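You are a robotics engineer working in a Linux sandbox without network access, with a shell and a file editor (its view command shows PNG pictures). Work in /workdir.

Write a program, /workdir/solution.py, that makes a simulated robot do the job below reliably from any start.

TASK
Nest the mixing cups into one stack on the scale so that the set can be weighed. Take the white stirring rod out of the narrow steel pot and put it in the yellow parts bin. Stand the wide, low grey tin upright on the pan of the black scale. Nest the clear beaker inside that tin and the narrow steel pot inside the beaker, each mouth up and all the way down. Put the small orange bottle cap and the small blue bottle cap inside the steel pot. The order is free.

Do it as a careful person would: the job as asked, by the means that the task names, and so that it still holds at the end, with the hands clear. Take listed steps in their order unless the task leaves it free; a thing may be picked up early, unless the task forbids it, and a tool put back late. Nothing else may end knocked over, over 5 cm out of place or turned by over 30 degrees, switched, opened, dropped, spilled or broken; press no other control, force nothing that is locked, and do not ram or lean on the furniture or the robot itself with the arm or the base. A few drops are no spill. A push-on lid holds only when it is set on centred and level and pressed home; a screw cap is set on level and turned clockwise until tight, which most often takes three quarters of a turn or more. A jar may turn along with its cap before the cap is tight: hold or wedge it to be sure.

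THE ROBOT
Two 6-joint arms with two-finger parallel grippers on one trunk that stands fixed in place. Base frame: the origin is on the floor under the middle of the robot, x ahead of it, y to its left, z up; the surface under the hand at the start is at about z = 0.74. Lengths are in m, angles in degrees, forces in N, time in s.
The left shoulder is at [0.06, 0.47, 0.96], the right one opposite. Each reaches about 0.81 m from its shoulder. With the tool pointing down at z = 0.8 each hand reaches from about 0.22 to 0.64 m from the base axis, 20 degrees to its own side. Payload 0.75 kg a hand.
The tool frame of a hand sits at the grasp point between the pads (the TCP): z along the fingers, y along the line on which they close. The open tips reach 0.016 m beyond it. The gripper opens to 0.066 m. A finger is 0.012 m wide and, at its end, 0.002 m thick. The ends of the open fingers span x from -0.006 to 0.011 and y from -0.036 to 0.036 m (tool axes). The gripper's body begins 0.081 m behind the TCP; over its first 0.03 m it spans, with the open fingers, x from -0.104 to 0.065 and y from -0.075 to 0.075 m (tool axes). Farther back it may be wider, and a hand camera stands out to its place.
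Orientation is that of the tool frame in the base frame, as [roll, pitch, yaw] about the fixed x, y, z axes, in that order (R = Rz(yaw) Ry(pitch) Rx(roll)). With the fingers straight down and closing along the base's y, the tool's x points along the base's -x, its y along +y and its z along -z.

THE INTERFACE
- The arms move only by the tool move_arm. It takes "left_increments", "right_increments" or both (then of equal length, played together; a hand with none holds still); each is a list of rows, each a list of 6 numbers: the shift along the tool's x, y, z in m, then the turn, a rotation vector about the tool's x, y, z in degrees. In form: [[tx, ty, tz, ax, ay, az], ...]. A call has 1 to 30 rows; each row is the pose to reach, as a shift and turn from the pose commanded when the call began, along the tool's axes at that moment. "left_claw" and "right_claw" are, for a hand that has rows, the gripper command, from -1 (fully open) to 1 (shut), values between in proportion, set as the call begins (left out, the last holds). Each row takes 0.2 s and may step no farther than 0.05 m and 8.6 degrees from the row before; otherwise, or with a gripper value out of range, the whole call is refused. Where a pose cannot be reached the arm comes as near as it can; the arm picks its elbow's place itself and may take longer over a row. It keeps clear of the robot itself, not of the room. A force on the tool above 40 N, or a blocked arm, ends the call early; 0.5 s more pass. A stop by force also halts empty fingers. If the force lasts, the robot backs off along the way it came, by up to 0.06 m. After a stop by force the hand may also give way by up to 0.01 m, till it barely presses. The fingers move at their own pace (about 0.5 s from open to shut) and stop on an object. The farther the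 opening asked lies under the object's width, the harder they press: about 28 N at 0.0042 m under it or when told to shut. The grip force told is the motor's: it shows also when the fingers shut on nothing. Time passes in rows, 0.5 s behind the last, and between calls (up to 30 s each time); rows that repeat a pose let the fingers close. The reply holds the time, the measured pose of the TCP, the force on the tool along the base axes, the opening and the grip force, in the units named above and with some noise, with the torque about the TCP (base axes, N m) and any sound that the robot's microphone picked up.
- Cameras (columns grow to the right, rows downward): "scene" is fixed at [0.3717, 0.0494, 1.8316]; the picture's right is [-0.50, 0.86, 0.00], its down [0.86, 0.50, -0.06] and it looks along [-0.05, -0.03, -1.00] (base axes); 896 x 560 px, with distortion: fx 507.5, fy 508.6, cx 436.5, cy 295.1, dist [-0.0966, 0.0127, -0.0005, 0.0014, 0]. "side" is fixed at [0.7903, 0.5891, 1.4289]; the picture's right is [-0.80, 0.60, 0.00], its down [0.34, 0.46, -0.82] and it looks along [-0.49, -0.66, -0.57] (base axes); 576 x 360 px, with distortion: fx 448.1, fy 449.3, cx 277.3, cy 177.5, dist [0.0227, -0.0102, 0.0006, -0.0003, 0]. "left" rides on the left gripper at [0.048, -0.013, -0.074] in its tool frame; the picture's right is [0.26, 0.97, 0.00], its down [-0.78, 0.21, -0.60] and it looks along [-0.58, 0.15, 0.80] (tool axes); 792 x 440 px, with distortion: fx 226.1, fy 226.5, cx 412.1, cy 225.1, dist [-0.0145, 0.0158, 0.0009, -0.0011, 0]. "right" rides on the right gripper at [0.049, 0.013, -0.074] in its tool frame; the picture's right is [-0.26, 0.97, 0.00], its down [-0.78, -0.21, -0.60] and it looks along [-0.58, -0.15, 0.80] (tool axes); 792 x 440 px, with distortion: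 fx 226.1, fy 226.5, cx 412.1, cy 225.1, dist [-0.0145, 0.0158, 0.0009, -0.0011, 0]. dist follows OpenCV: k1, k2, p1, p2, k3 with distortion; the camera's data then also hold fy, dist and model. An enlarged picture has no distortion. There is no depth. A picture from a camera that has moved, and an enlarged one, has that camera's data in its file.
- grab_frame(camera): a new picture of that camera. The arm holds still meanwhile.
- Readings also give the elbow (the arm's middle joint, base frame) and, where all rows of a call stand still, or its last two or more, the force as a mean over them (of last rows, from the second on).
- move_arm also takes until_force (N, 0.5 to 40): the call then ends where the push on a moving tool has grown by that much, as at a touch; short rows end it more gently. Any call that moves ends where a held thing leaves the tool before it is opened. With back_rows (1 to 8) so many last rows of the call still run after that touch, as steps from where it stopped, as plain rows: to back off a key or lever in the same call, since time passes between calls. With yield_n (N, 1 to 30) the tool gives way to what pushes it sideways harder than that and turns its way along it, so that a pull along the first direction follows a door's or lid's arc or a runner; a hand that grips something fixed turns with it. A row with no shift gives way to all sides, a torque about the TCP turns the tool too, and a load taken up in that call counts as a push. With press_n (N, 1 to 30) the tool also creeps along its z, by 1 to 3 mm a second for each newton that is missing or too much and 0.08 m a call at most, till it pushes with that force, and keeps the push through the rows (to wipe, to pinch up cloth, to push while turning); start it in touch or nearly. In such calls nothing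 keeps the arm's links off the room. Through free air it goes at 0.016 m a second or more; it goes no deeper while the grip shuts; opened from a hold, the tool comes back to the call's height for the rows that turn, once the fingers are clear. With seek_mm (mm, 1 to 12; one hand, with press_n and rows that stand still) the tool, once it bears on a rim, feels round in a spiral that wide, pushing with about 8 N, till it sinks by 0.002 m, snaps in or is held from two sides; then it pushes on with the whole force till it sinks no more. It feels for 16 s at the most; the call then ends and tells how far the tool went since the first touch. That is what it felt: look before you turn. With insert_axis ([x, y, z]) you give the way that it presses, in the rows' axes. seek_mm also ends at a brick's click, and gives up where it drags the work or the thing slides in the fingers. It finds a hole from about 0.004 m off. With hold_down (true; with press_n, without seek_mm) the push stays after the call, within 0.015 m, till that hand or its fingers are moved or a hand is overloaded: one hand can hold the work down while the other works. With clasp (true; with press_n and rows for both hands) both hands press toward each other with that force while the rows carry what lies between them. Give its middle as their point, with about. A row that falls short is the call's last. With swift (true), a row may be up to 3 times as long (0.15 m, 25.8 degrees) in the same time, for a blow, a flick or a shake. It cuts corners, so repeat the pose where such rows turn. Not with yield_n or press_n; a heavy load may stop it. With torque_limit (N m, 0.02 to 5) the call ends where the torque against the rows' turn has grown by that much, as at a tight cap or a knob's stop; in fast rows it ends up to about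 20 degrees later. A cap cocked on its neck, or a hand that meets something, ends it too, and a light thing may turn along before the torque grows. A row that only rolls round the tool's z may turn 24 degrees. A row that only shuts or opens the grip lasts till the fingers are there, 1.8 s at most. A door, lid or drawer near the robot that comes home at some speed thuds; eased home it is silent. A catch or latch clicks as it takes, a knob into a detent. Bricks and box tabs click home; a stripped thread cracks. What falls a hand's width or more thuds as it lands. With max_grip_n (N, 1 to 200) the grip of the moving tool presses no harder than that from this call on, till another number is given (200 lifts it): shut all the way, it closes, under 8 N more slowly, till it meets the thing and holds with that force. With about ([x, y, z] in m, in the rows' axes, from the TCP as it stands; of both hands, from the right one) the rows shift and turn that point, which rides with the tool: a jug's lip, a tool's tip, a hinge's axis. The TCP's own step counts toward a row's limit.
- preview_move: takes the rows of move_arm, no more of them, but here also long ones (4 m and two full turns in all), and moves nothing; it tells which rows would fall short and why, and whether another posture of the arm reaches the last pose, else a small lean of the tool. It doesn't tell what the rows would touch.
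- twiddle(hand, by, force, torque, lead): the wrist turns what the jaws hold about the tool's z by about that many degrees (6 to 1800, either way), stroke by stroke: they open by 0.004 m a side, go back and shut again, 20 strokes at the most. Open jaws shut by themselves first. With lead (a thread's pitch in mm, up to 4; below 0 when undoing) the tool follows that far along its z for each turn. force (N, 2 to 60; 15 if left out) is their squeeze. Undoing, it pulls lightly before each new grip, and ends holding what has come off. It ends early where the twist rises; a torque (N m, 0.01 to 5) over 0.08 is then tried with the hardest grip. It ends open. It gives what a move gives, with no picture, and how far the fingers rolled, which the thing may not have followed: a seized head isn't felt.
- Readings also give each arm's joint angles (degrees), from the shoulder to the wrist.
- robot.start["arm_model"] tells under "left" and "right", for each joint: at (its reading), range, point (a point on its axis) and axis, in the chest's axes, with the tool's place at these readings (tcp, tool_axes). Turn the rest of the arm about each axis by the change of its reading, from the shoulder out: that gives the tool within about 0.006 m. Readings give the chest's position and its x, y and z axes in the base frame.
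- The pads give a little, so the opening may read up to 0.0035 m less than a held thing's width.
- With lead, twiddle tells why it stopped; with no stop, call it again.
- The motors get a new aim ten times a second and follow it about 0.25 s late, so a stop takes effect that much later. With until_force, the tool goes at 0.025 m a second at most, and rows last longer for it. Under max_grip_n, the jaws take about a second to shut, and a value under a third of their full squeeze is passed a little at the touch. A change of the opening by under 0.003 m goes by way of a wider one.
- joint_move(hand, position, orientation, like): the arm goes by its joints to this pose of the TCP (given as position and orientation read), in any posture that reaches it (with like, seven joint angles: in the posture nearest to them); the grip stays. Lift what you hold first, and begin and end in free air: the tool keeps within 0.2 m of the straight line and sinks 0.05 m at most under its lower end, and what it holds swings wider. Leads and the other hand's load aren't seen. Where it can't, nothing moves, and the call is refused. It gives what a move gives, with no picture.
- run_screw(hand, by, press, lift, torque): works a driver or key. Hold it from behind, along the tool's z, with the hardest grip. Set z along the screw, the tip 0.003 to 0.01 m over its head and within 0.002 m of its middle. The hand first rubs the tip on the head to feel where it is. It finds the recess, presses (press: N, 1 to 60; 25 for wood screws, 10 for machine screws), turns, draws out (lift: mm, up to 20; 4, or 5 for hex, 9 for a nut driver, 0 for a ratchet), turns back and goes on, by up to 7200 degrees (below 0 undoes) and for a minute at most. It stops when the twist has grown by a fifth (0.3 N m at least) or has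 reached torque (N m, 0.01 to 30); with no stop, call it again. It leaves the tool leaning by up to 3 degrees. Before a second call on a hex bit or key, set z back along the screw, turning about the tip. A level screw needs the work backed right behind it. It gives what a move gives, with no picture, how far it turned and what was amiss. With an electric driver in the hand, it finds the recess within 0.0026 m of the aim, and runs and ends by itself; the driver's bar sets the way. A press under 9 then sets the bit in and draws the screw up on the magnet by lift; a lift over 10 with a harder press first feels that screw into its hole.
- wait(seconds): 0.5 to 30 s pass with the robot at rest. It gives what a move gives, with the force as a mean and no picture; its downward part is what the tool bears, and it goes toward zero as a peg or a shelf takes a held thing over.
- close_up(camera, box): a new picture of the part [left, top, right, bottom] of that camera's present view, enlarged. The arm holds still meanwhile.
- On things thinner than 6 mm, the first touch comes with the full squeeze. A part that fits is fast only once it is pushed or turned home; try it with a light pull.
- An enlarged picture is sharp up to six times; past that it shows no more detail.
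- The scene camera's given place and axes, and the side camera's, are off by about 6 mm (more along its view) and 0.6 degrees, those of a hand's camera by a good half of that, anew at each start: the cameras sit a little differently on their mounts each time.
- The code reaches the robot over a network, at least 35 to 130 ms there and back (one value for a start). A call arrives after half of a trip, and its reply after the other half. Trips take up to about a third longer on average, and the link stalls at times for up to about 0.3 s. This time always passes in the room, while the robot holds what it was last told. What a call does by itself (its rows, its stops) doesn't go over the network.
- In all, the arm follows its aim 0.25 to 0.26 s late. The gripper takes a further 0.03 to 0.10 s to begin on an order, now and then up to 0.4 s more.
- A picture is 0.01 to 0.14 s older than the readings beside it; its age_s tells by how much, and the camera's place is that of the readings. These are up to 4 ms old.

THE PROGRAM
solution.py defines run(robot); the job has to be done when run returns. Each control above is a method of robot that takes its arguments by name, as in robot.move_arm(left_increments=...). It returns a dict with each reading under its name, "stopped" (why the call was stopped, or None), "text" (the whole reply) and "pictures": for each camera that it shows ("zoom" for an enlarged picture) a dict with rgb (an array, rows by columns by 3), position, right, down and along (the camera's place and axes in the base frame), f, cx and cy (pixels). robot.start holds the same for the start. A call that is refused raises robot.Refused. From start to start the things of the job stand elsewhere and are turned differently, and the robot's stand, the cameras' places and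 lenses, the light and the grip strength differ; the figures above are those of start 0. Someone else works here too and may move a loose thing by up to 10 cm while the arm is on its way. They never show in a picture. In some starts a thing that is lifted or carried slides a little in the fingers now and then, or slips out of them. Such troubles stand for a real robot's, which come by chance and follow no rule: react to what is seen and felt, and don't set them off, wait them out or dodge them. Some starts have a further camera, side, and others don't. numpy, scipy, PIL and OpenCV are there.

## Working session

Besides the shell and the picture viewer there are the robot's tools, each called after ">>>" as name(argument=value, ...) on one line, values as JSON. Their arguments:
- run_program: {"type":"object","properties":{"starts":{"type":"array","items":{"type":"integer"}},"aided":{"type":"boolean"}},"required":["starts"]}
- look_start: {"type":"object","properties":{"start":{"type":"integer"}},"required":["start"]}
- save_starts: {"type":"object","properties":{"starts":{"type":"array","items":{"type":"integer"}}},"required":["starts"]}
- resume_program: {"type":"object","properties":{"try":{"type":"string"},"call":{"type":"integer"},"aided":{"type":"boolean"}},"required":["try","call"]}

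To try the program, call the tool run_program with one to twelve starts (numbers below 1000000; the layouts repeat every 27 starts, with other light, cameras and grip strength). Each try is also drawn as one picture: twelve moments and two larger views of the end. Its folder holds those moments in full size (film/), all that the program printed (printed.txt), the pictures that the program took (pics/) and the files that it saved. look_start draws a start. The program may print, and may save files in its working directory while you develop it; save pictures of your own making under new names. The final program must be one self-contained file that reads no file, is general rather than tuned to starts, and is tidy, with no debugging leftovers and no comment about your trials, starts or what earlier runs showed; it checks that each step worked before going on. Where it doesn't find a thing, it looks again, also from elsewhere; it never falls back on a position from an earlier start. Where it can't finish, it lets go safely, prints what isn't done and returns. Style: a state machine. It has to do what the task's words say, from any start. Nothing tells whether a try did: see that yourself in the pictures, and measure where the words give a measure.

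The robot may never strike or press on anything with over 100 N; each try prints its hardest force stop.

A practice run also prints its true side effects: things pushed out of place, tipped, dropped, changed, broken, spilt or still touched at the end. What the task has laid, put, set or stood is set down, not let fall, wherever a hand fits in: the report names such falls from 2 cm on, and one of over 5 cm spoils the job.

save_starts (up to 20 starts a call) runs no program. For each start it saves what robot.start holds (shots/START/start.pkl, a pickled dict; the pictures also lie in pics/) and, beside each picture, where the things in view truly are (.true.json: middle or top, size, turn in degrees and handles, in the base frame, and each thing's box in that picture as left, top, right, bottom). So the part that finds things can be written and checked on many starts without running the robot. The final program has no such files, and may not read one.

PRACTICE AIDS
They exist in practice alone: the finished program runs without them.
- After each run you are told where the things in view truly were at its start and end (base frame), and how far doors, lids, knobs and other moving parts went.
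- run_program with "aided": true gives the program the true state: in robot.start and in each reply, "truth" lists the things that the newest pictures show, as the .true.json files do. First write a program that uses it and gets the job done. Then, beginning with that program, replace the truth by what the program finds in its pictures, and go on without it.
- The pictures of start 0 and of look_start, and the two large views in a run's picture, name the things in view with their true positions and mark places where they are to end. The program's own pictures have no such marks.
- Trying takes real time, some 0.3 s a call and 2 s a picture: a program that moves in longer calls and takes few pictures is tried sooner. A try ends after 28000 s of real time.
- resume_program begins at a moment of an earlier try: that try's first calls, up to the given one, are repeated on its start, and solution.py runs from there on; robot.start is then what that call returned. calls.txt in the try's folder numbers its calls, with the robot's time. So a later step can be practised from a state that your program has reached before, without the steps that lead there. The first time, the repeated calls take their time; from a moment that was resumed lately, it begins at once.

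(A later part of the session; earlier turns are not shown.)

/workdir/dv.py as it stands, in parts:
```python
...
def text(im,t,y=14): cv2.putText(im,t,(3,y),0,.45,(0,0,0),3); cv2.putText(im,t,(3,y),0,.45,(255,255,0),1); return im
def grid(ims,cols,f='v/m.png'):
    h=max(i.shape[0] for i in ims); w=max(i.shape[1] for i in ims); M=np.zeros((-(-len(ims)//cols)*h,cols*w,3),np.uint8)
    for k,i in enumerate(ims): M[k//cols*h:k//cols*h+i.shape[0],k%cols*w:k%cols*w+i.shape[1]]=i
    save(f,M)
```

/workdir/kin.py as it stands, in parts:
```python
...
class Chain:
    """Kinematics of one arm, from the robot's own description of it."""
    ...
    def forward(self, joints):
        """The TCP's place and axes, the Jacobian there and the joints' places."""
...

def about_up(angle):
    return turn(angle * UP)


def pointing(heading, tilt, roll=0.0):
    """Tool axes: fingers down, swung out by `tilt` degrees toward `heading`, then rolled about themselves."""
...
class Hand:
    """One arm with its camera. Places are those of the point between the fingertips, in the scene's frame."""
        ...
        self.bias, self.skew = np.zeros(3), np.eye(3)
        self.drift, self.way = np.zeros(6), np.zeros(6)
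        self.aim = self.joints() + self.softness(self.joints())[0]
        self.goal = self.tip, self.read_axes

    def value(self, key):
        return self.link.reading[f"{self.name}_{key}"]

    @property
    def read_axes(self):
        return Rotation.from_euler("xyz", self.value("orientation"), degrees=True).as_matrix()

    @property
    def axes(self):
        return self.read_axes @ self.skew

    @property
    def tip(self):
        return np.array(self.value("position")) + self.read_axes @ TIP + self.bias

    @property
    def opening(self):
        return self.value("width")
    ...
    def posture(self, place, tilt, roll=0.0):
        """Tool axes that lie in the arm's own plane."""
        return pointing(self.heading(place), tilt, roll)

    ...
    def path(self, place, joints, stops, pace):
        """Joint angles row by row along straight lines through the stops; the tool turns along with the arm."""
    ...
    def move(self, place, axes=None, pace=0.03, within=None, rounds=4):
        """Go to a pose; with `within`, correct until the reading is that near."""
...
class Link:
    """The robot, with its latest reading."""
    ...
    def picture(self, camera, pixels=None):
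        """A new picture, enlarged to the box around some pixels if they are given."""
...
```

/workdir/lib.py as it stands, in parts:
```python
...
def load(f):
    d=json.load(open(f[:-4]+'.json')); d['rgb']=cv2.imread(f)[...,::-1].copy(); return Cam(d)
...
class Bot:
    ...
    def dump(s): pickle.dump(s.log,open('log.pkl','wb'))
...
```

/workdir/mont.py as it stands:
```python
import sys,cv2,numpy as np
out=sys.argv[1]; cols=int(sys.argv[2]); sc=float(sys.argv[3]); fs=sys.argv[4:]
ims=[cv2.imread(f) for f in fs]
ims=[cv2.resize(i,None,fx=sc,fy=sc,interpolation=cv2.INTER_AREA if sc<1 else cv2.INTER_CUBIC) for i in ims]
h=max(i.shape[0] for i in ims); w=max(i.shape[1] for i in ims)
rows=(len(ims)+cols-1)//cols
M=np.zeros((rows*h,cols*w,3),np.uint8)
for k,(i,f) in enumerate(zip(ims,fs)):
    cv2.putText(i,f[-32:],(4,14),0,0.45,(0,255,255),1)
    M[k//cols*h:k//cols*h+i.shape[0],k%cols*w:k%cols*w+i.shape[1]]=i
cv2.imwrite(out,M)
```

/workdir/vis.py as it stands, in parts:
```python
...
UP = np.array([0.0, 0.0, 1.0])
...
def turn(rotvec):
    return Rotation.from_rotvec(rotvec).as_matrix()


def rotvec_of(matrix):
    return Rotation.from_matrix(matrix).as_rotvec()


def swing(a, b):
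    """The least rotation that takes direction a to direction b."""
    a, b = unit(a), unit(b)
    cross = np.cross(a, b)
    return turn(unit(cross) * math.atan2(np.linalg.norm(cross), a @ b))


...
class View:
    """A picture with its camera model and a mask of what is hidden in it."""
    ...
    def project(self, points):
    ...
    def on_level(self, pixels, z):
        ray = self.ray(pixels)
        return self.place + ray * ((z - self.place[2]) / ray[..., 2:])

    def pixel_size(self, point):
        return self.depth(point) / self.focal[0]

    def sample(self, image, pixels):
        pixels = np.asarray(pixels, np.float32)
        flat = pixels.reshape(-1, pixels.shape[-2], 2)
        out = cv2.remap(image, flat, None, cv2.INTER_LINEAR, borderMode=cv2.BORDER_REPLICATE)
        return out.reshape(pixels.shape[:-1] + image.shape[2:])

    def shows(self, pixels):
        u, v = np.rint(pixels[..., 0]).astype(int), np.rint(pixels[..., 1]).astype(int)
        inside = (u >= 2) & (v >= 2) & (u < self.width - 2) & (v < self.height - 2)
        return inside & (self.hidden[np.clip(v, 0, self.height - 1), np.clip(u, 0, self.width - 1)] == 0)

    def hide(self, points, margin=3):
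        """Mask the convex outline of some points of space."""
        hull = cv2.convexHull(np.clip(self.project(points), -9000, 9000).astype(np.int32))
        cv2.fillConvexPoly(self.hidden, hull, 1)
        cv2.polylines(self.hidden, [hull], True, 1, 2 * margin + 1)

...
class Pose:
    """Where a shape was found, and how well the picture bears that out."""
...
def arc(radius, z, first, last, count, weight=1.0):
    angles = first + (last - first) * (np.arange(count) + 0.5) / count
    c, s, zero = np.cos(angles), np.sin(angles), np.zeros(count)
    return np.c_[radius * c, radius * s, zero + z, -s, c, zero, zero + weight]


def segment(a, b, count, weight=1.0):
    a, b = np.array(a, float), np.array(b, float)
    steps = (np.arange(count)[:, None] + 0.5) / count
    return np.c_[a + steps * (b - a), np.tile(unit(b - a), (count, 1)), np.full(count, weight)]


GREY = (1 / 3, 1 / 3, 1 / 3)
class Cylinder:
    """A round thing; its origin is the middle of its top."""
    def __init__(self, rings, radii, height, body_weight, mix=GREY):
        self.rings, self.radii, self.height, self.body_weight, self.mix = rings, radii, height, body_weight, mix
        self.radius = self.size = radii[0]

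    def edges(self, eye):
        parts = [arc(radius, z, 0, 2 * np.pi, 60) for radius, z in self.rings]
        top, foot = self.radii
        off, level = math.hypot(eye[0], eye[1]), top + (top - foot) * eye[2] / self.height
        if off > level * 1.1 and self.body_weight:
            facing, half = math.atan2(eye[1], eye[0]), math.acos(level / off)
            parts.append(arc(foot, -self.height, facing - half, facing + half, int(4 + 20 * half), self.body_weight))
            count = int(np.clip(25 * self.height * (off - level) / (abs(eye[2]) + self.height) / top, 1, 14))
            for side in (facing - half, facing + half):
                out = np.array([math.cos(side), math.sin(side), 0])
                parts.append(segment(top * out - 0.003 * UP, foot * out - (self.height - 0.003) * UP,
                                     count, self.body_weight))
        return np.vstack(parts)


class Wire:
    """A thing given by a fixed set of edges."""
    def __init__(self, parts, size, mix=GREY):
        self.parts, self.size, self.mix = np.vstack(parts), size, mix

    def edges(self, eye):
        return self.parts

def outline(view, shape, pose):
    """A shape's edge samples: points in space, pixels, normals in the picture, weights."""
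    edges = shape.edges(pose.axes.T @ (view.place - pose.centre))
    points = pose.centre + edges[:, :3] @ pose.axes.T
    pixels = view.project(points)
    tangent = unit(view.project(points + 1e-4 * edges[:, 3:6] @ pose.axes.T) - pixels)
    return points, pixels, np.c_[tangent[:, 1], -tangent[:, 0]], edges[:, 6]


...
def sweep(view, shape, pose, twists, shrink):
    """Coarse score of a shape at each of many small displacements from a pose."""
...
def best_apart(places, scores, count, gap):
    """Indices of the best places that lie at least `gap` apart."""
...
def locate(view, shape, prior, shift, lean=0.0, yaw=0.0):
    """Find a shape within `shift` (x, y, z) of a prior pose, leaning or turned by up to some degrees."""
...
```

```bash
cd /workdir; for s in 0 5 16; do grep -A8 -m1 'rodfar' runs/011_start$s/printed.txt | cut -c1-150| grep -v '  mv'; grep -E 'tilt|^lag|lifted|MOVED' runs/011_start$s/printed.txt | cut -c1-150 | head -12; done; python mont.py v/m.png 3 0.62 $(for s in 0 5 16; do ls runs/011_start$s/d*_dest.png | head -2; ls runs/011_start$s/d*_above.png | head -1; done)
```

```text
rodfar off [-0.5 10.1  0. ] axis [-0.1 -1. ] sup 0.72 seen 1.00
rod w 0.004
rod w 0.004 ([0.316, 0.052, 0.948], 29, [0.875, 1.021])
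lag 1.3341105417317145 ([0.455, 0.228, 0.765], 79, [0.744, 0.786])
scrap tin right tilt 14
lifted in tool [ -1.5 -42.9 -12.7] moved [1.8 0.3 1.7] rot [-5.3 -1.3  1.4] sup 0.85 seen 0.50 w 0.0022 28.2
lag 3.0076160926589823 ([0.47, -0.069, 0.791], 4, [0.756, 0.825])
lab beaker right tilt 14
lifted in tool [ -1.6 -34.1 -12.4] moved [ 2.6 -0.3  2.8] rot [-2.   0.6  0.5] sup 0.89 seen 0.43 w 0.0032 28.3
lag 4.626178703193373 ([0.472, -0.07, 0.809], 0, [0.762, 0.857])
stirrer pot right tilt 20
MOVED
lifted in tool [ -0.4 -29.8  -9.4] moved [2.8 0.7 0.7] rot [-0.9  0.3  0.3] sup 0.70 seen 0.52 w 0.0038 27.8
lag 14.071877005792931 ([0.455, -0.073, 0.897], 1, [0.856, 0.937]) ([0.472, -0.07, 0.809], 1, [0.761, 0.857])
lag 9.872638205537744 [([0.299, 0.0, 0.748], 0, [0.74, 0.756]), ([0.456, -0.046, 0.944], 1, [0.936, 0.953])]
rodfar off [-0.2 -2.2  2.3] axis [-2.7  0.6] sup 0.77 seen 0.81
rod w 0.004
rod w 0.004 ([0.295, 0.17, 0.941], 31, [0.869, 1.013])
lag 0.8225627929203672 ([0.446, 0.287, 0.768], 77, [0.744, 0.793])
scrap tin right tilt 20
lifted in tool [ -3.1 -43.1  -8.4] moved [-2.7 -0.6 -4.7] rot [-4.1 -4.   1.6] sup 0.84 seen 0.54 w 0.0032 23.9
lag 4.399931300869242 ([0.449, 0.037, 0.791], 4, [0.757, 0.825])
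lab beaker right tilt 24
lifted in tool [ -3.  -33.1 -14. ] moved [3.4 0.5 2.4] rot [-3.9 -0.4  1.6] sup 0.88 seen 0.44 w 0.0037 23.8
lag 5.5074434737169 ([0.449, 0.035, 0.811], 4, [0.761, 0.861])
stirrer pot left tilt 14
lifted in tool [-0.3 30.2 -6.2] moved [2.4 1.3 5.6] rot [ 4.7  0.5 -1. ] sup 0.71 seen 0.55 w 0.0032 23.6
lag 8.225286480882165 ([0.44, 0.043, 0.897], 3, [0.855, 0.939]) ([0.449, 0.034, 0.809], 0, [0.762, 0.857])
    h.follow([(np.r_[h.tip[:2],p[2]],h.goal[1]),(p,h.posture(p,tilt))]); see(h,BEAKER,top_of(tt,'lab beaker'),.012,4,'capdest'); mv(h,p,within=.0015)
rodfar off [ 0.3 -6.3  5.4] axis [-2.7  2. ] sup 0.76 seen 0.74
rod w 0.0037
rod w 0.0037 ([0.342, 0.18, 0.942], 31, [0.87, 1.013])
lag 1.2575562004334406 ([0.466, 0.271, 0.771], 74, [0.744, 0.799])
scrap tin right tilt 30
lifted in tool [ -7.2 -41.7 -16.1] moved [ 1.   0.5 -0.5] rot [-0.7 -0.1  0.4] sup 0.79 seen 0.55 w 0.0034 33.3
lag 5.251493878951075 ([0.504, 0.048, 0.791], 4, [0.757, 0.825])
lab beaker right tilt 34
lifted in tool [ -5.6 -33.6 -14.7] moved [3.  0.2 1.3] rot [-0.8  0.   0.5] sup 0.74 seen 0.44 w 0.0034 32.9
lag 6.848864237697816 ([0.504, 0.054, 0.81], 1, [0.761, 0.859])
stirrer pot left tilt 16
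lifted in tool [ 0.7 29.7 -9.2] moved [ 2.4 -0.2  2.2] rot [ 3.1 -1.2 -0.7] sup 0.78 seen 0.58 w 0.0031 33.2
lag 2.1328967451765823 ([0.52, 0.055, 0.904], 3, [0.862, 0.947]) ([0.501, 0.052, 0.809], 0, [0.762, 0.857])
lag 10.66209452754563 ([0.521, 0.055, 0.898], 2, [0.856, 0.939]) ([0.502, 0.053, 0.81], 1, [0.761, 0.858])
lag 12.117683281961057 [([0.33, 0.12, 0.748], 0, [0.74, 0.756]), ([0.526, 0.069, 0.953], 3, [0.944, 0.962])]
```

View /workdir/v/m.png

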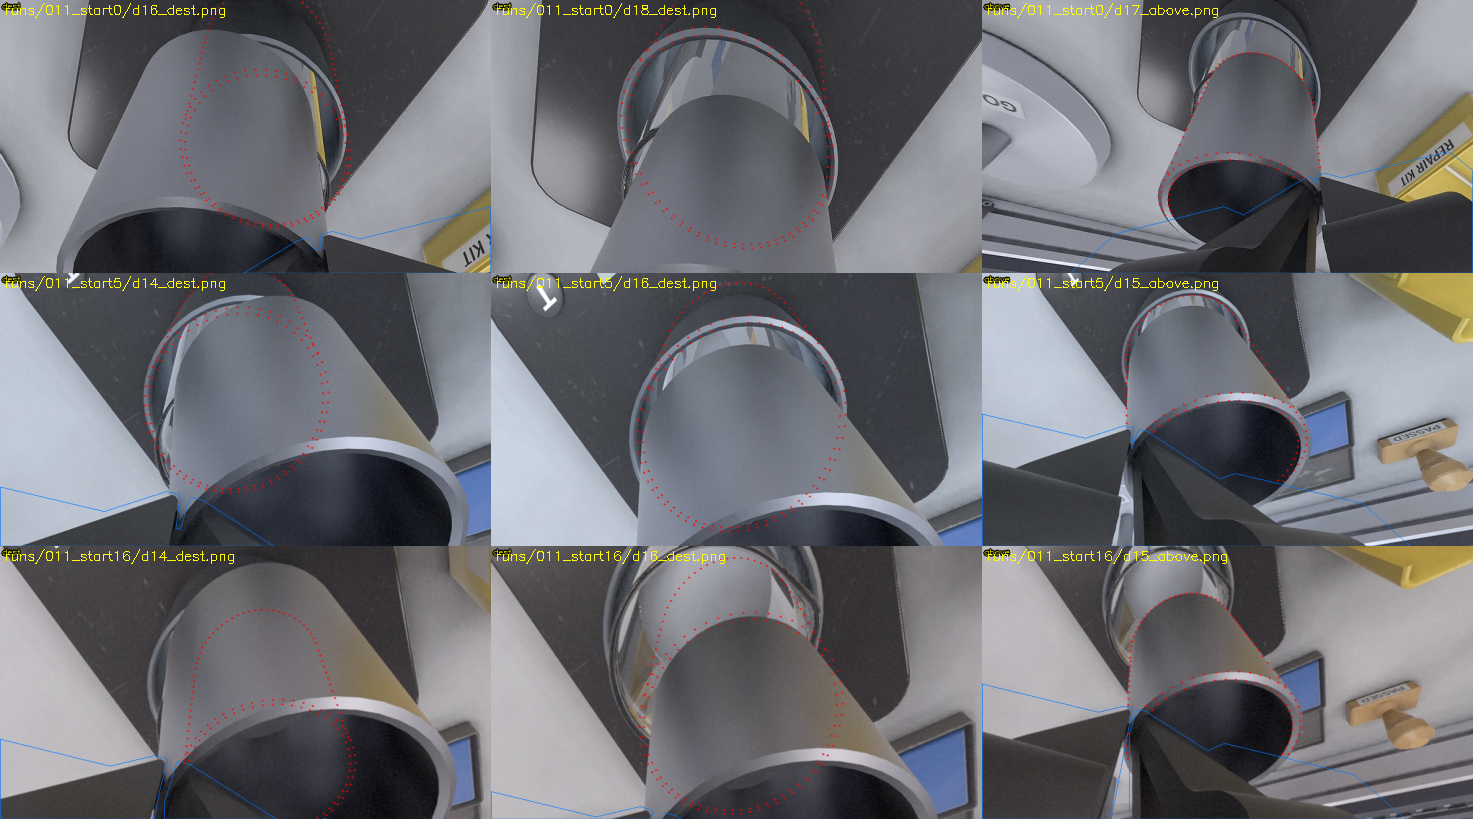

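```bash
cd /workdir; cat > t10.py <<'E'
from vis import *
from dv import grid,text,save
import pickle,json
def things(s):
    th={}
    for c in ['scene','left','right','side']:
        for t in json.load(open(f'shots/{s}/pics/000_{c}.true.json'))['things']:
            n=t['name']
            if n=='lid': n='lid%.3f'%t['centre'][1]
            th.setdefault(n,t)
    lids=sorted([k for k in th if k.startswith('lid')],key=lambda k:th[k]['centre'][1])
    if len(lids)==2: th['blue'],th['orange']=th[lids[0]],th[lids[1]]
    return th
def start(s): return pickle.load(open(f'shots/{s}/start.pkl','rb'))
def top(v,c,z,hx,hy,res,yaw=0):
    X,Y=np.meshgrid(np.arange(hx,-hx,-res),np.arange(hy,-hy,-res),indexing='ij'); cs,sn=math.cos(yaw),math.sin(yaw)
    return v.sample(v.rgb,v.project(np.stack([c[0]+cs*X-sn*Y,c[1]+sn*X+cs*Y,X*0+z],-1)))
if __name__=='__main__':
    ims=[]
    for s in (0,3,7,12,20,33):
        v=View(start(s)['pictures']['scene']); th=things(s)
        ims.append(text(top(v,th['bench scale']['centre'],.758,.14,.11,.001).copy(),str(s)))
    for s in (0,3,8,12,20,15):
        v=View(start(s)['pictures']['scene']); th=things(s); b=th['repair kit bin']
        ims.append(text(top(v,b['centre'],.865,.14,.11,.001,math.radians(b['yaw']+90)).copy(),str(s)))
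    grid(ims,6)
E
python t10.py; python mont.py v/m2.png 2 0.9 runs/008_start1/pics/045_right.png $(ls runs/011_start0/pics/*_left.png | sed -n '2p;5p;6p')
```

```text
(no output)
```

View /workdir/v/m.png

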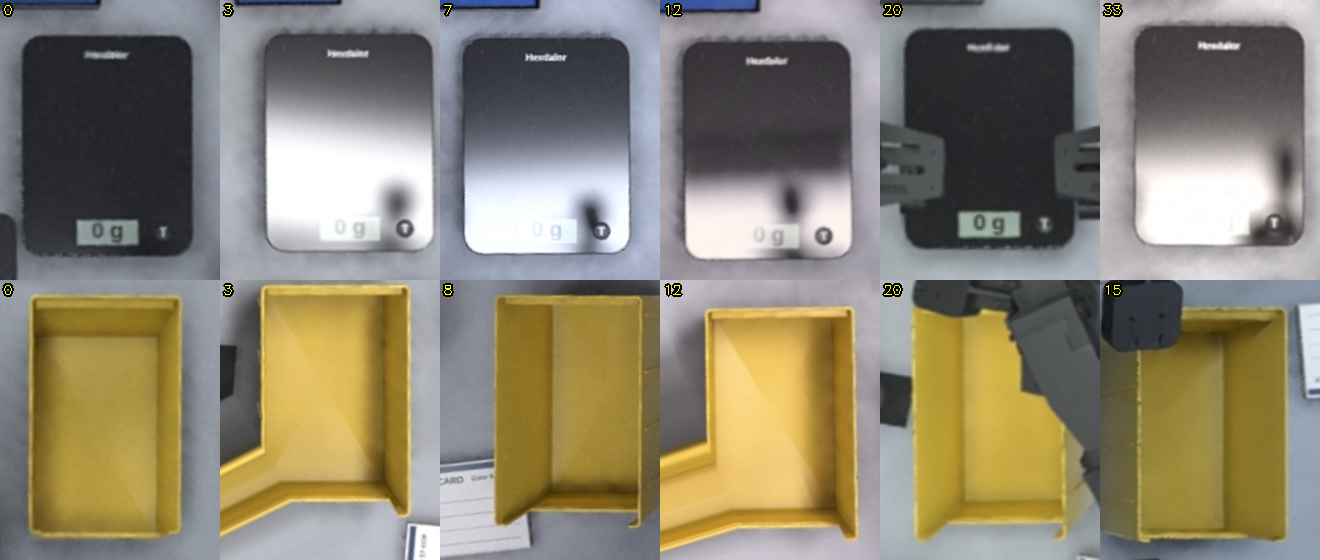

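View /workdir/v/m2.png

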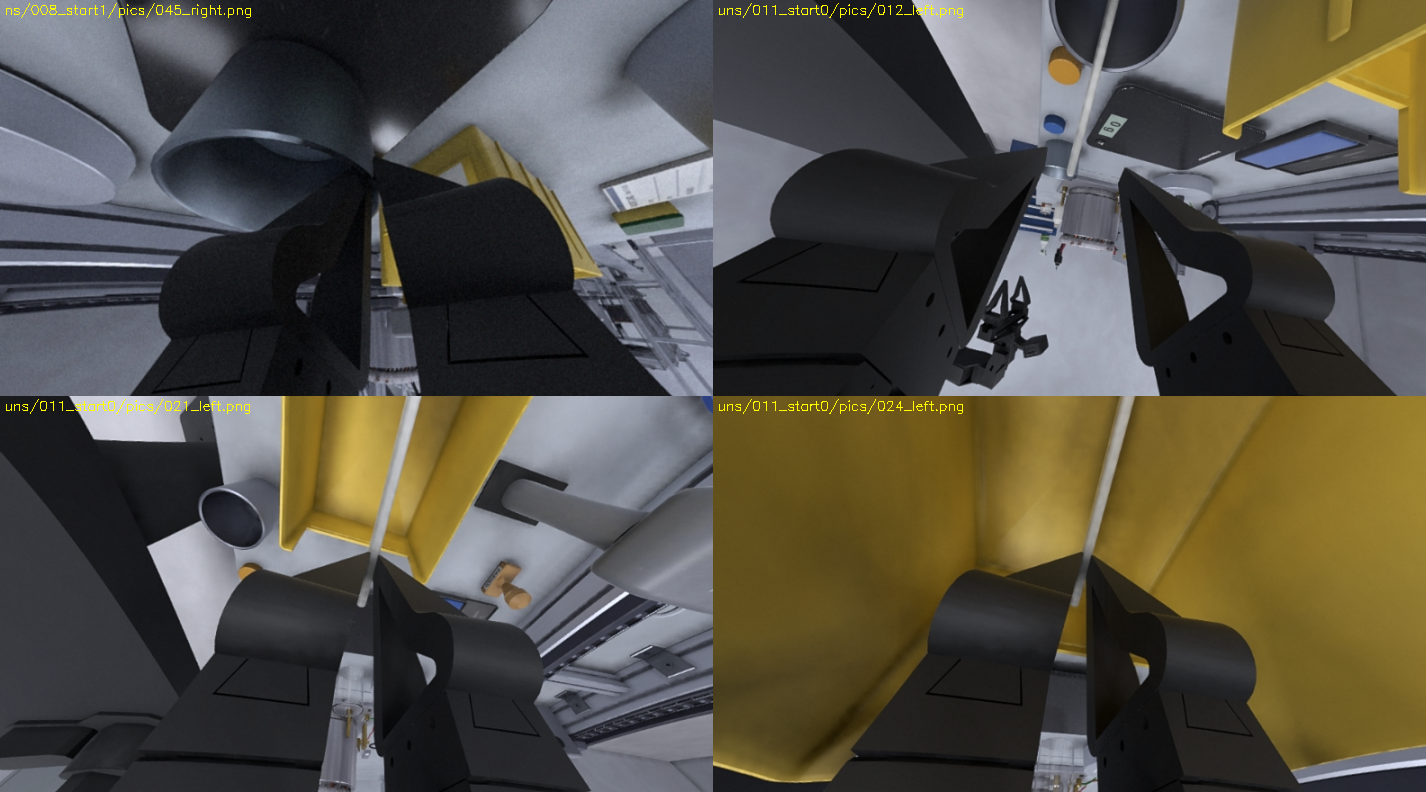

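```bash
cd /workdir; python mont.py v/m.png 3 0.55 shots/3/pics/000_scene.png shots/12/pics/000_scene.png shots/8/pics/000_scene.png shots/20/pics/000_scene.png shots/24/pics/000_scene.png shots/11/pics/000_scene.png
```

```text
(no output)
```

View /workdir/v/m.png

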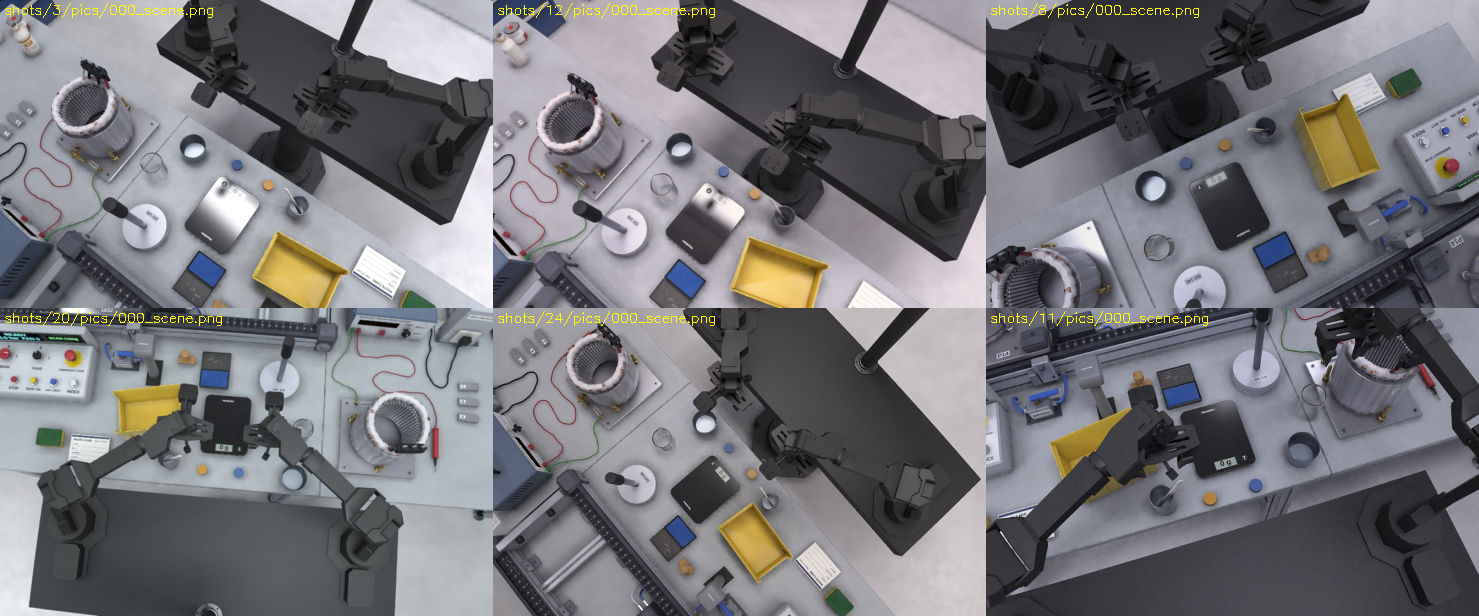

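```bash
cd /workdir; cat > t11.py <<'E'
from t10 import *
np.set_printoptions(suppress=True,precision=2,linewidth=200)
out={}; P=[]
for s in range(40):
    st=start(s); v=View(st['pictures']['scene']); th=things(s); P.append(st['left_position']+st['right_position']+st['left_orientation'][:2]+[abs(st['right_orientation'][2])])
    area=top(v,[.45,0],.74,.15,.4,.004).reshape(-1,3).astype(float); area=area[area.sum(1)>np.percentile(area.sum(1),50)]
    white=np.median(area,0)
    for n,z in(('blue',.756),('orange',.756),('repair kit bin',.76),('rubber stamp',.81)):
        if n not in th: continue
        im=top(v,th[n]['centre'],z,.03,.03,.002).astype(float)/white; im=cv2.blur(im,(5,5)).reshape(-1,3)
        ch=(im[:,0]-im[:,2])/im.sum(1)*(-1 if n=='blue' else 1); k=np.argsort(-ch*(im.sum(1)>1))[60]; c=im[k]
        if ch[k]>.05: out.setdefault(n,[]).append([(c[0]-c[2])/c.sum(),(c[1]-c[2])/(c[0]-c[2]),c.mean()])
    out.setdefault('white',[]).append(white)
for n,a in out.items(): print(n,len(a),np.percentile(a,[0,10,50,90,100],axis=0).T.round(2).tolist())
P=np.array(P); print(P.min(0),P.max(0)); print(P[np.argsort(P[:,4])[:4],3:6]); print(P[np.argsort(-P[:,1])[:4],:3]); print(P[np.argsort(P[:,5])[:3],3:6],P[np.argsort(P[:,2])[:3],:3])
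E
python t11.py
```

```text
blue 40 [[-0.25, -0.21, -0.16, -0.13, -0.12], [0.64, 0.68, 0.7, 0.73, 0.74], [0.51, 0.61, 0.75, 0.84, 0.94]]
orange 40 [[0.1, 0.19, 0.22, 0.28, 0.32], [0.53, 0.55, 0.57, 0.63, 0.92], [0.69, 0.76, 0.86, 0.95, 1.06]]
repair kit bin 38 [[0.17, 0.27, 0.3, 0.32, 0.34], [0.71, 0.72, 0.73, 0.75, 0.97], [0.76, 0.78, 0.86, 0.93, 1.0]]
white 40 [[128.0, 134.9, 155.5, 180.0, 251.0], [135.0, 136.0, 153.0, 183.4, 254.0], [136.0, 144.9, 160.5, 191.7, 254.0]]
[  0.26   0.01   1.05   0.27  -0.38   1.05 179.2   -0.5  179.8 ] [  0.36   0.21   1.11   0.41  -0.08   1.16 179.5   -0.2  180.  ]
[[ 0.41 -0.38  1.09]
 [ 0.38 -0.38  1.09]
 [ 0.38 -0.27  1.05]
 [ 0.33 -0.26  1.1 ]]
[[0.36 0.21 1.05]
 [0.31 0.17 1.08]
 [0.32 0.16 1.05]
 [0.32 0.16 1.05]]
[[ 0.28 -0.08  1.05]
 [ 0.34 -0.11  1.05]
 [ 0.33 -0.13  1.05]] [[0.29 0.04 1.05]
 [0.29 0.05 1.05]
 [0.29 0.03 1.05]]
```

```bash
cd /workdir; python - <<'E'
s=open('vis.py').read()
s=s.replace('''def outline(view, shape, pose):''','''class Block:
    """A convex thing given by its corners; its edges are its silhouette."""

    def __init__(self, corners, size, mix=GREY):
        self.corners, self.size, self.mix = np.array(corners, float), size, mix

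    def edges(self, eye):
        local = (self.corners - eye) @ swing(UP, self.corners.mean(0) - eye)
        ring = self.corners[cv2.convexHull(np.float32(local[:, :2] / local[:, 2:]), returnPoints=False)[:, 0]]
        return np.vstack([segment(a, b, 1 + int(10 * np.linalg.norm(b - a) / self.size))
                          for a, b in zip(ring, np.roll(ring, 1, 0))])


def box_corners(xs, ys, zs):
    return np.array([[x, y, z] for x in xs for y in ys for z in zs], float)


def outline(view, shape, pose):''')
s=s.replace('''    def edges(self, eye):
        parts = [arc(radius''','''        hoop = arc(1, 0, 0, 2 * np.pi, 24)[:, :3]
        self.corners = np.vstack([hoop * rings[0][0], hoop * radii[1] - height * UP])

    def edges(self, eye):
        parts = [arc(radius''').replace('''radii[0]

        hoop''','''radii[0]
        hoop''')
s=s.replace('''        self.parts, self.size, self.mix = np.vstack(parts), size, mix
''','''        self.parts, self.size, self.mix = np.vstack(parts), size, mix
        self.corners = self.parts[:, :3]
''')
s=s.replace('''    @property
    def axis(self):
        return self.axes[:, 2]
''','''    @property
    def axis(self):
        return self.axes[:, 2]

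    def points(self, local):
        return self.centre + np.asarray(local) @ self.axes.T
''')
s=s.replace('''def swing(a, b):''','''def about_up(angle):
    return turn(angle * UP)


def swing(a, b):''')
open('vis.py','w').write(s)
s=open('kin.py').read()
s=s.replace('''def about_up(angle):
    return turn(angle * UP)


''','')
open('kin.py','w').write(s)
E
cat > things.py <<'E'
from vis import *
BENCH = 0.74
AREA = np.array([[0.19, -0.52], [0.68, 0.44]])
WARMTH = (0.5, 0.2, -0.7)


def scale_wire():
    """The scale's top and its display, from the middle of its pan."""
    parts = []
    for quarter, (x, y) in enumerate([(0.074, 0.067), (-0.11, 0.067), (-0.11, -0.067), (0.074, -0.067)]):
        parts.append(arc(0.018, 0, quarter * np.pi / 2, (quarter + 1) * np.pi / 2, 4) + [x, y, 0, 0, 0, 0, 0])
    parts += [segment((-0.11, y, 0), (0.074, y, 0), 22) for y in (-0.085, 0.085)]
    parts += [segment((x, -0.067, 0), (x, 0.067, 0), 16) for x in (-0.128, 0.092)]
    parts += [segment((x, -0.03, 0), (x, 0.03, 0), 8) for x in (-0.118, -0.092)]
    parts += [segment((-0.118, y, 0), (-0.092, y, 0), 4) for y in (-0.03, 0.03)]
    return Wire(parts, 0.085)


SHAPES = {
    "scale": scale_wire(),
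    "bin": Block(np.vstack([box_corners((-0.116, 0.116), (-0.075, 0.075), [0]),
                            box_corners((-0.112, 0.112), (-0.069, 0.069), [-0.125])]), 0.1, WARMTH),
    "tin": Cylinder([(0.0445, -0.001), (0.0425, 0)], (0.044, 0.041), 0.06, 0.7),
    "beaker": Cylinder([(0.0355, -0.001), (0.0337, -0.001)], (0.035, 0.035), 0.095, 0.2),
    "pot": Cylinder([(0.0315, 0), (0.0285, 0)], (0.031, 0.031), 0.08, 0.7),
    "orange cap": Cylinder([(0.018, -0.0005)], (0.018, 0.018), 0.016, 1.0, WARMTH),
    "blue cap": Cylinder([(0.018, -0.0005)], (0.018, 0.018), 0.016, 1.0, WARMTH),
}
HEIGHTS = {"scale": 0.018, "bin": 0.125, **{name: shape.height for name, shape in SHAPES.items() if isinstance(shape, Cylinder)}}


def level_grid(low, high, step, z):
    x, y = np.meshgrid(np.arange(low[0], high[0], step), np.arange(low[1], high[1], step), indexing="ij")
    return np.stack([x, y, np.full_like(x, z)], -1)


def bench_white(view):
    """The colour of the bare bench in this picture."""
    pixels = view.project(level_grid((0.3, -0.4), (0.65, 0.4), 0.005, BENCH))
    colours = view.sample(view.rgb, pixels)[view.shows(pixels)].astype(float)
    colours = colours[np.ptp(colours, axis=1) < 0.25 * colours.max(1)]
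    return np.median(colours[colours.sum(1) > np.percentile(colours.sum(1), 40)], 0)


def colour_mask(view, name, white):
    """Where the picture has the colour of the bin or of a cap."""
    red, green, blue = cv2.split(cv2.GaussianBlur(np.float32(view.rgb / white), (0, 0), 0.8))
    warmth = (red - blue) / (red + green + blue + 0.15)
    hue = (green - blue) / np.where(np.abs(red - blue) > 1e-3, red - blue, 1e-3)
    if name == "blue cap":
        return warmth < -0.07
    return (warmth > 0.1) & (hue > 0.35) & ((hue > 0.655) if name == "bin" else (hue < 0.67))


def blobs(view, mask, z):
    """The patches of a mask that lie over the work area, largest first: their places on a level and their areas."""
    count, labels, stats, middles = cv2.connectedComponentsWithStats(np.uint8(mask & (view.hidden == 0)))
    found = []
    for index in 1 + np.argsort(-stats[1:, cv2.CC_STAT_AREA])[:40]:
        place = view.on_level(middles[index], z)
        if (AREA[0] < place[:2]).all() and (place[:2] < AREA[1]).all():
            found.append((place, stats[index, cv2.CC_STAT_AREA] * view.pixel_size(place) ** 2))
    return found


def candidates(view, shape, z, attitudes, count, low=AREA[0], high=AREA[1]):
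    """The likeliest poses of a shape whose origin lies on a level, by a coarse sweep over part of the bench."""
    step = shape.size / 12
    shrink = 2 ** int(np.clip(round(math.log2(step / view.pixel_size(np.r_[(low + high) / 2, z]))), 0, 3))
    tile = level_grid((-0.08, -0.08), (0.08, 0.08), step, 0).reshape(-1, 3)
    places, scores, turned = [], [], []
    for middle in level_grid(low + 0.08, high + 0.07, 0.16, z).reshape(-1, 3):
        for axes in attitudes:
            score = sweep(view, shape, Pose(middle, axes), np.c_[tile, 0 * tile], shrink)
            best = best_apart(tile, score, 3, 0.4 * shape.size)
            places += list(middle + tile[best])
            scores += list(score[best])
            turned += [axes] * len(best)
    facing = np.array([axes[:, 0] + axes[:, 2] for axes in turned]) * 0.4 * shape.size
    return [Pose(places[i], turned[i]) for i in best_apart(np.c_[places, facing], np.array(scores), count, 0.5 * shape.size)]


def best_of(poses):
    return max(poses, key=lambda pose: pose.score, default=None)


def find_scale(view):
    shape = SHAPES["scale"]
    turns = [about_up(angle) for angle in np.radians(np.arange(-40, 41, 8))]
    return best_of(locate(view, shape, pose, [0.008, 0.008, 0.008], yaw=6)
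                   for pose in candidates(view, shape, BENCH + HEIGHTS["scale"], turns, 3))


def find_bin(view, white):
    shape, top = SHAPES["bin"], BENCH + HEIGHTS["bin"]
    turns = [about_up(angle) for angle in np.radians(np.arange(0, 180, 8))]
    return best_of(locate(view, shape, pose, [0.01, 0.01, 0.004], yaw=6)
                   for place, area in blobs(view, colour_mask(view, "bin", white), top - 0.05)[:1] if area > 0.008
                   for pose in candidates(view, shape, top, turns, 2, place[:2] - 0.08, place[:2] + 0.07))
E
cat > t12.py <<'E'
from t10 import *
from things import *
from kin import *
from dv import draw
import time,sys
np.set_printoptions(suppress=True,precision=0,linewidth=200)
def masked(st):
    v=View(st['pictures']['scene'])
    for hn in('left','right'):
        ch=Chain(st['arm_model'][hn],np.array(st['chest position'])); at,A,_,P=ch.forward(np.radians(st[hn+'_joint angles'])[ch.used])
        cube=box_corners(*[(-.04,.04)]*3)
        for a,b in((P[1],P[2]),(P[2],P[4]),(P[4],at-.08*A[:,2])): v.hide(np.vstack([a+cube,b+cube]))
        v.hide(at+box_corners((-.03,.07),(-.075,.075),(-.12,-.04))@A.T); v.hide(at+box_corners((-.11,0),(-.03,.03),(-.15,-.08))@A.T)
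    return v
def truth_top(th,n):
    k={'scale':'bench scale pan','bin':'repair kit bin','tin':'scrap tin','beaker':'lab beaker','pot':'stirrer pot','blue cap':'blue','orange cap':'orange'}[n]
    t=th[k]; return np.r_[(t.get('centre') or t['top'])[:2],BENCH+HEIGHTS[n]]
if __name__=='__main__':
  for s in range(int(sys.argv[1]),int(sys.argv[2])):
    st=start(s); v=masked(st); th=things(s); w=bench_white(v); t0=time.time(); o='%2d'%s
    f=find_scale(v); off=f.centre-truth_top(th,'scale'); o+=' scale %s %3.0f %.2f/%.2f'%(off[:2]*1000,np.degrees(rotvec_of(f.axes)[2]),f.support,f.seen)
    f=find_bin(v,w); o+=' | bin %s %3.0f %.2f/%.2f'%((f.centre-truth_top(th,'bin')-off)[:2]*1000,(np.degrees(rotvec_of(f.axes)[2])-th['repair kit bin']['yaw'])%180-90,f.support,f.seen) if f else ' | nobin'
    for n in('tin','beaker','pot'):
        c=candidates(v,SHAPES[n],BENCH+HEIGHTS[n],[np.eye(3)],6); c=sorted([locate(v,SHAPES[n],p,[.005,.005,.01]) for p in c],key=lambda p:-p.score)
        ok=[i for i,p in enumerate(c) if np.linalg.norm((p.centre-truth_top(th,n)-off)[:2])<.012]
        o+=' | %s r%s %s vs %.2f'%(n,ok[:1],'%.2f/%.2f'%(c[ok[0]].score,c[ok[0]].seen) if ok else '-',[p for i,p in enumerate(c) if i not in ok][0].score)
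    print(o,'%.0fs'%(time.time()-t0),flush=True)
E
export OMP_NUM_THREADS=1 OPENBLAS_NUM_THREADS=1; python t12.py 0 20 > v/a.txt & python t12.py 20 40 > v/b.txt; wait; cat v/a.txt v/b.txt
```

```text
 0 scale [-5.  3.]   0 0.97/0.91 | bin [0. 3.]  -0 0.85/1.00 | tin r[] - vs 0.50 | beaker r[0] 0.85/1.00 vs 0.51 | pot r[] - vs 0.57 8s
 1 scale [-1.  8.]  -0 0.86/1.00 | bin [3. 1.]  -0 0.82/1.00 | tin r[0] 0.69/1.00 vs 0.49 | beaker r[0] 0.80/1.00 vs 0.50 | pot r[0] 0.59/0.83 vs 0.53 8s
 2 scale [12.  1.]  -1 0.88/0.70 | bin [3. 0.]  -0 0.79/1.00 | tin r[0] 0.82/1.00 vs 0.58 | beaker r[0] 0.84/1.00 vs 0.73 | pot r[0] 0.66/1.00 vs 0.60 8s
 3 scale [ -4. -20.]   0 0.78/1.00 | bin [ 1. -0.]   0 0.84/0.84 | tin r[0] 0.82/1.00 vs 0.58 | beaker r[0] 0.82/1.00 vs 0.66 | pot r[0] 0.68/1.00 vs 0.54 8s
 4 scale [ 6. -2.]   0 0.87/1.00 | bin [0. 1.]  -1 0.71/0.82 | tin r[0] 0.78/1.00 vs 0.45 | beaker r[0] 0.80/1.00 vs 0.62 | pot r[0] 0.61/1.00 vs 0.53 7s
 5 scale [-7. -4.]  -0 0.95/0.75 | bin [-1. -0.]  -1 0.88/0.36 | tin r[] - vs 0.53 | beaker r[] - vs 0.55 | pot r[] - vs 0.49 7s
 6 scale [ 4. -9.]   0 0.90/1.00 | bin [-1.  3.]   1 0.97/0.96 | tin r[0] 0.88/1.00 vs 0.47 | beaker r[0] 0.80/1.00 vs 0.79 | pot r[0] 0.75/1.00 vs 0.63 7s
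 7 scale [-7.  2.]   1 0.76/1.00 | bin [ 2. -2.]   0 0.94/0.82 | tin r[0] 0.72/1.00 vs 0.48 | beaker r[0] 0.81/1.00 vs 0.52 | pot r[0] 0.71/1.00 vs 0.57 7s
 8 scale [  1. -15.]  -1 0.92/1.00 | bin [ 6. -4.]  -1 0.79/1.00 | tin r[0] 0.73/1.00 vs 0.50 | beaker r[0] 0.79/1.00 vs 0.55 | pot r[0] 0.68/1.00 vs 0.54 7s
 9 scale [-16.  16.]  -0 0.89/0.97 | bin [ 3. -2.]   0 0.85/1.00 | tin r[0] 0.70/1.00 vs 0.36 | beaker r[1] 0.56/0.58 vs 0.59 | pot r[] - vs 0.55 7s
10 scale [ 12. -12.]  -0 0.85/1.00 | bin [2. 0.]  -1 0.86/0.86 | tin r[] - vs 0.48 | beaker r[0] 0.81/1.00 vs 0.54 | pot r[0] 0.60/0.90 vs 0.57 7s
11 scale [6. 8.]   0 0.92/0.74 | nobin | tin r[0] 0.76/1.00 vs 0.42 | beaker r[0] 0.78/1.00 vs 0.64 | pot r[0] 0.52/0.57 vs 0.46 7s
12 scale [-11.   1.]   1 0.79/1.00 | bin [ 0. -1.]   1 0.80/0.81 | tin r[0] 0.80/1.00 vs 0.51 | beaker r[0] 0.81/1.00 vs 0.65 | pot r[0] 0.73/1.00 vs 0.52 8s
13 scale [-3.  4.]  -0 0.81/1.00 | bin [ 0. -2.]   0 0.88/1.00 | tin r[0] 0.73/1.00 vs 0.56 | beaker r[0] 0.81/1.00 vs 0.58 | pot r[1] 0.56/0.84 vs 0.59 7s
14 scale [ -2. -13.]   0 0.92/1.00 | bin [-1. -1.]   1 0.79/0.68 | tin r[] - vs 0.41 | beaker r[0] 0.70/0.79 vs 0.46 | pot r[] - vs 0.51 7s
15 scale [5. 3.]   0 0.92/0.91 | bin [-2. -2.]   0 0.97/0.77 | tin r[0] 0.71/0.78 vs 0.52 | beaker r[0] 0.82/1.00 vs 0.59 | pot r[0] 0.68/0.87 vs 0.63 7s
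16 scale [-11.  10.]  -0 0.87/1.00 | bin [ 4. -2.]   0 0.77/1.00 | tin r[0] 0.67/1.00 vs 0.48 | beaker r[0] 0.80/1.00 vs 0.55 | pot r[0] 0.56/1.00 vs 0.53 7s
17 scale [ 10. -10.]   1 0.87/1.00 | bin [-0.  1.]   1 0.69/0.95 | tin r[0] 0.70/0.84 vs 0.54 | beaker r[0] 0.83/1.00 vs 0.69 | pot r[0] 0.79/1.00 vs 0.58 7s
18 scale [ 4. -1.]  -0 0.95/1.00 | bin [ 0. -3.]   0 0.78/1.00 | tin r[] - vs 0.47 | beaker r[0] 0.83/1.00 vs 0.57 | pot r[] - vs 0.61 7s
19 scale [-19.   1.]  -0 0.85/0.64 | bin [3. 2.]   0 0.85/0.93 | tin r[0] 0.70/0.88 vs 0.44 | beaker r[0] 0.79/1.00 vs 0.58 | pot r[0] 0.55/0.85 vs 0.43 7s
20 scale [3. 2.]   0 0.95/0.63 | nobin | tin r[0] 0.47/0.54 vs 0.46 | beaker r[] - vs 0.63 | pot r[] - vs 0.55 7s
21 scale [ 3. -4.]  -0 0.84/1.00 | bin [2. 5.]  -0 0.92/0.84 | tin r[0] 0.86/1.00 vs 0.44 | beaker r[0] 0.78/1.00 vs 0.72 | pot r[0] 0.72/1.00 vs 0.42 7s
22 scale [10. -9.]  -0 0.85/1.00 | bin [ 1. -4.]   1 0.79/1.00 | tin r[] - vs 0.56 | beaker r[0] 0.81/1.00 vs 0.62 | pot r[0] 0.66/1.00 vs 0.65 7s
23 scale [-0. -6.]   0 0.86/1.00 | bin [1. 6.]   0 0.82/0.96 | tin r[] - vs 0.50 | beaker r[0] 0.80/1.00 vs 0.57 | pot r[0] 0.69/1.00 vs 0.54 7s
24 scale [-8. -4.]   0 0.95/1.00 | bin [ 1. -1.]   0 0.80/1.00 | tin r[0] 0.62/0.73 vs 0.54 | beaker r[0] 0.84/1.00 vs 0.60 | pot r[0] 0.70/1.00 vs 0.63 7s
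25 scale [ 7. -8.]   0 0.89/0.48 | nobin | tin r[] - vs 0.47 | beaker r[] - vs 0.65 | pot r[] - vs 0.53 7s
26 scale [2. 5.]  -1 0.88/1.00 | bin [ 5. -1.]  -0 0.76/1.00 | tin r[0] 0.70/1.00 vs 0.44 | beaker r[0] 0.79/1.00 vs 0.53 | pot r[0] 0.63/1.00 vs 0.50 7s
27 scale [-2.  2.]   0 0.90/0.96 | bin [-1.  1.]   0 0.82/1.00 | tin r[] - vs 0.45 | beaker r[0] 0.81/1.00 vs 0.58 | pot r[0] 0.63/1.00 vs 0.56 8s
28 scale [-3.  3.]   0 0.91/0.96 | bin [2. 1.]  -0 0.96/0.95 | tin r[] - vs 0.52 | beaker r[0] 0.85/1.00 vs 0.62 | pot r[1] 0.59/0.65 vs 0.64 8s
29 scale [8. 0.]  -0 0.86/1.00 | bin [1. 2.]   0 0.95/0.71 | tin r[0] 0.77/1.00 vs 0.52 | beaker r[0] 0.77/1.00 vs 0.54 | pot r[0] 0.73/1.00 vs 0.51 7s
30 scale [-10.   4.]   0 0.91/1.00 | bin [6. 2.]  -0 0.67/1.00 | tin r[0] 0.83/1.00 vs 0.57 | beaker r[0] 0.80/1.00 vs 0.58 | pot r[0] 0.69/1.00 vs 0.64 8s
31 scale [ -7. -16.]   0 0.86/1.00 | bin [-2. -1.]  -0 0.73/1.00 | tin r[0] 0.77/0.99 vs 0.51 | beaker r[0] 0.81/1.00 vs 0.65 | pot r[] - vs 0.56 7s
32 scale [-8. -4.]   0 0.96/0.63 | bin [1. 5.]   0 0.94/1.00 | tin r[0] 0.52/0.58 vs 0.47 | beaker r[] - vs 0.57 | pot r[0] 0.64/1.00 vs 0.45 7s
33 scale [  5. -10.]   0 0.76/1.00 | bin [1. 5.]   0 0.85/0.88 | tin r[] - vs 0.47 | beaker r[0] 0.77/1.00 vs 0.56 | pot r[0] 0.69/1.00 vs 0.56 7s
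34 scale [-12.   5.]  -0 0.80/1.00 | bin [ 4. -1.]  -1 0.89/0.91 | tin r[0] 0.65/0.92 vs 0.42 | beaker r[0] 0.77/1.00 vs 0.50 | pot r[2] 0.45/0.56 vs 0.50 7s
35 scale [ 1. -1.]   1 0.91/1.00 | bin [2. 3.]   1 0.78/1.00 | tin r[0] 0.87/1.00 vs 0.51 | beaker r[0] 0.77/1.00 vs 0.72 | pot r[0] 0.68/1.00 vs 0.56 7s
36 scale [-12.  10.]  -0 0.80/1.00 | bin [3. 1.]   0 0.87/1.00 | tin r[0] 0.68/0.96 vs 0.43 | beaker r[0] 0.79/1.00 vs 0.56 | pot r[0] 0.59/1.00 vs 0.56 7s
37 scale [-5. -6.]   0 0.84/1.00 | bin [2. 2.]  -1 0.98/0.86 | tin r[0] 0.80/1.00 vs 0.53 | beaker r[0] 0.83/1.00 vs 0.67 | pot r[0] 0.71/1.00 vs 0.53 7s
38 scale [-9. 21.]   0 0.82/1.00 | bin [-2. -2.]   0 0.83/1.00 | tin r[0] 0.71/1.00 vs 0.56 | beaker r[0] 0.81/1.00 vs 0.56 | pot r[2] 0.63/0.76 vs 0.69 8s
39 scale [-12. -17.]   1 0.88/1.00 | bin [2. 1.]   1 0.80/1.00 | tin r[0] 0.76/0.94 vs 0.50 | beaker r[0] 0.82/1.00 vs 0.70 | pot r[] - vs 0.58 7s
```

```bash
cd /workdir; df -h . | tail -1; du -sh runs; cp solution.py e_all.py; cat > solution.py <<'E'
import sys; sys.path.insert(0,'/workdir')
from kin import *
from things import *
import pickle
def run(robot):
    L=Link(robot); out=[]
    for n,s in(('left',1),('right',-1)):
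        h=Hand(L,n); p=np.array([.27,s*.39,1.08]); h.move(p,h.posture(p,0),pace=.04)
    r=robot.grab_frame(camera='scene'); v=View(r['pictures']['scene']); out.append(('full',None,r['pictures']['scene'],r['truth']))
    done=[]
    for n in('pot','tin','beaker'):
        for p in candidates(v,SHAPES[n],BENCH+HEIGHTS[n],[np.eye(3)],4):
            if any(np.linalg.norm((p.centre-d)[:2])<.02 for d in done): continue
            done.append(p.centre); px=v.project(p.centre+box_corners((-.06,.06),(-.06,.06),(-.08,.03))); lo=np.clip(px.min(0),0,[836,500]); hi=np.clip(px.max(0),60,[896,560])
            r=robot.close_up(camera='scene',box=[int(x) for x in(*lo,*np.maximum(hi,lo+60))]); out.append((n,p.centre,r['pictures']['zoom'],None))
    pickle.dump(out,open('out.pkl','wb'))
E
```

```text
/dev/vda        252G  2.2G   79G   3% /
520M	runs
```

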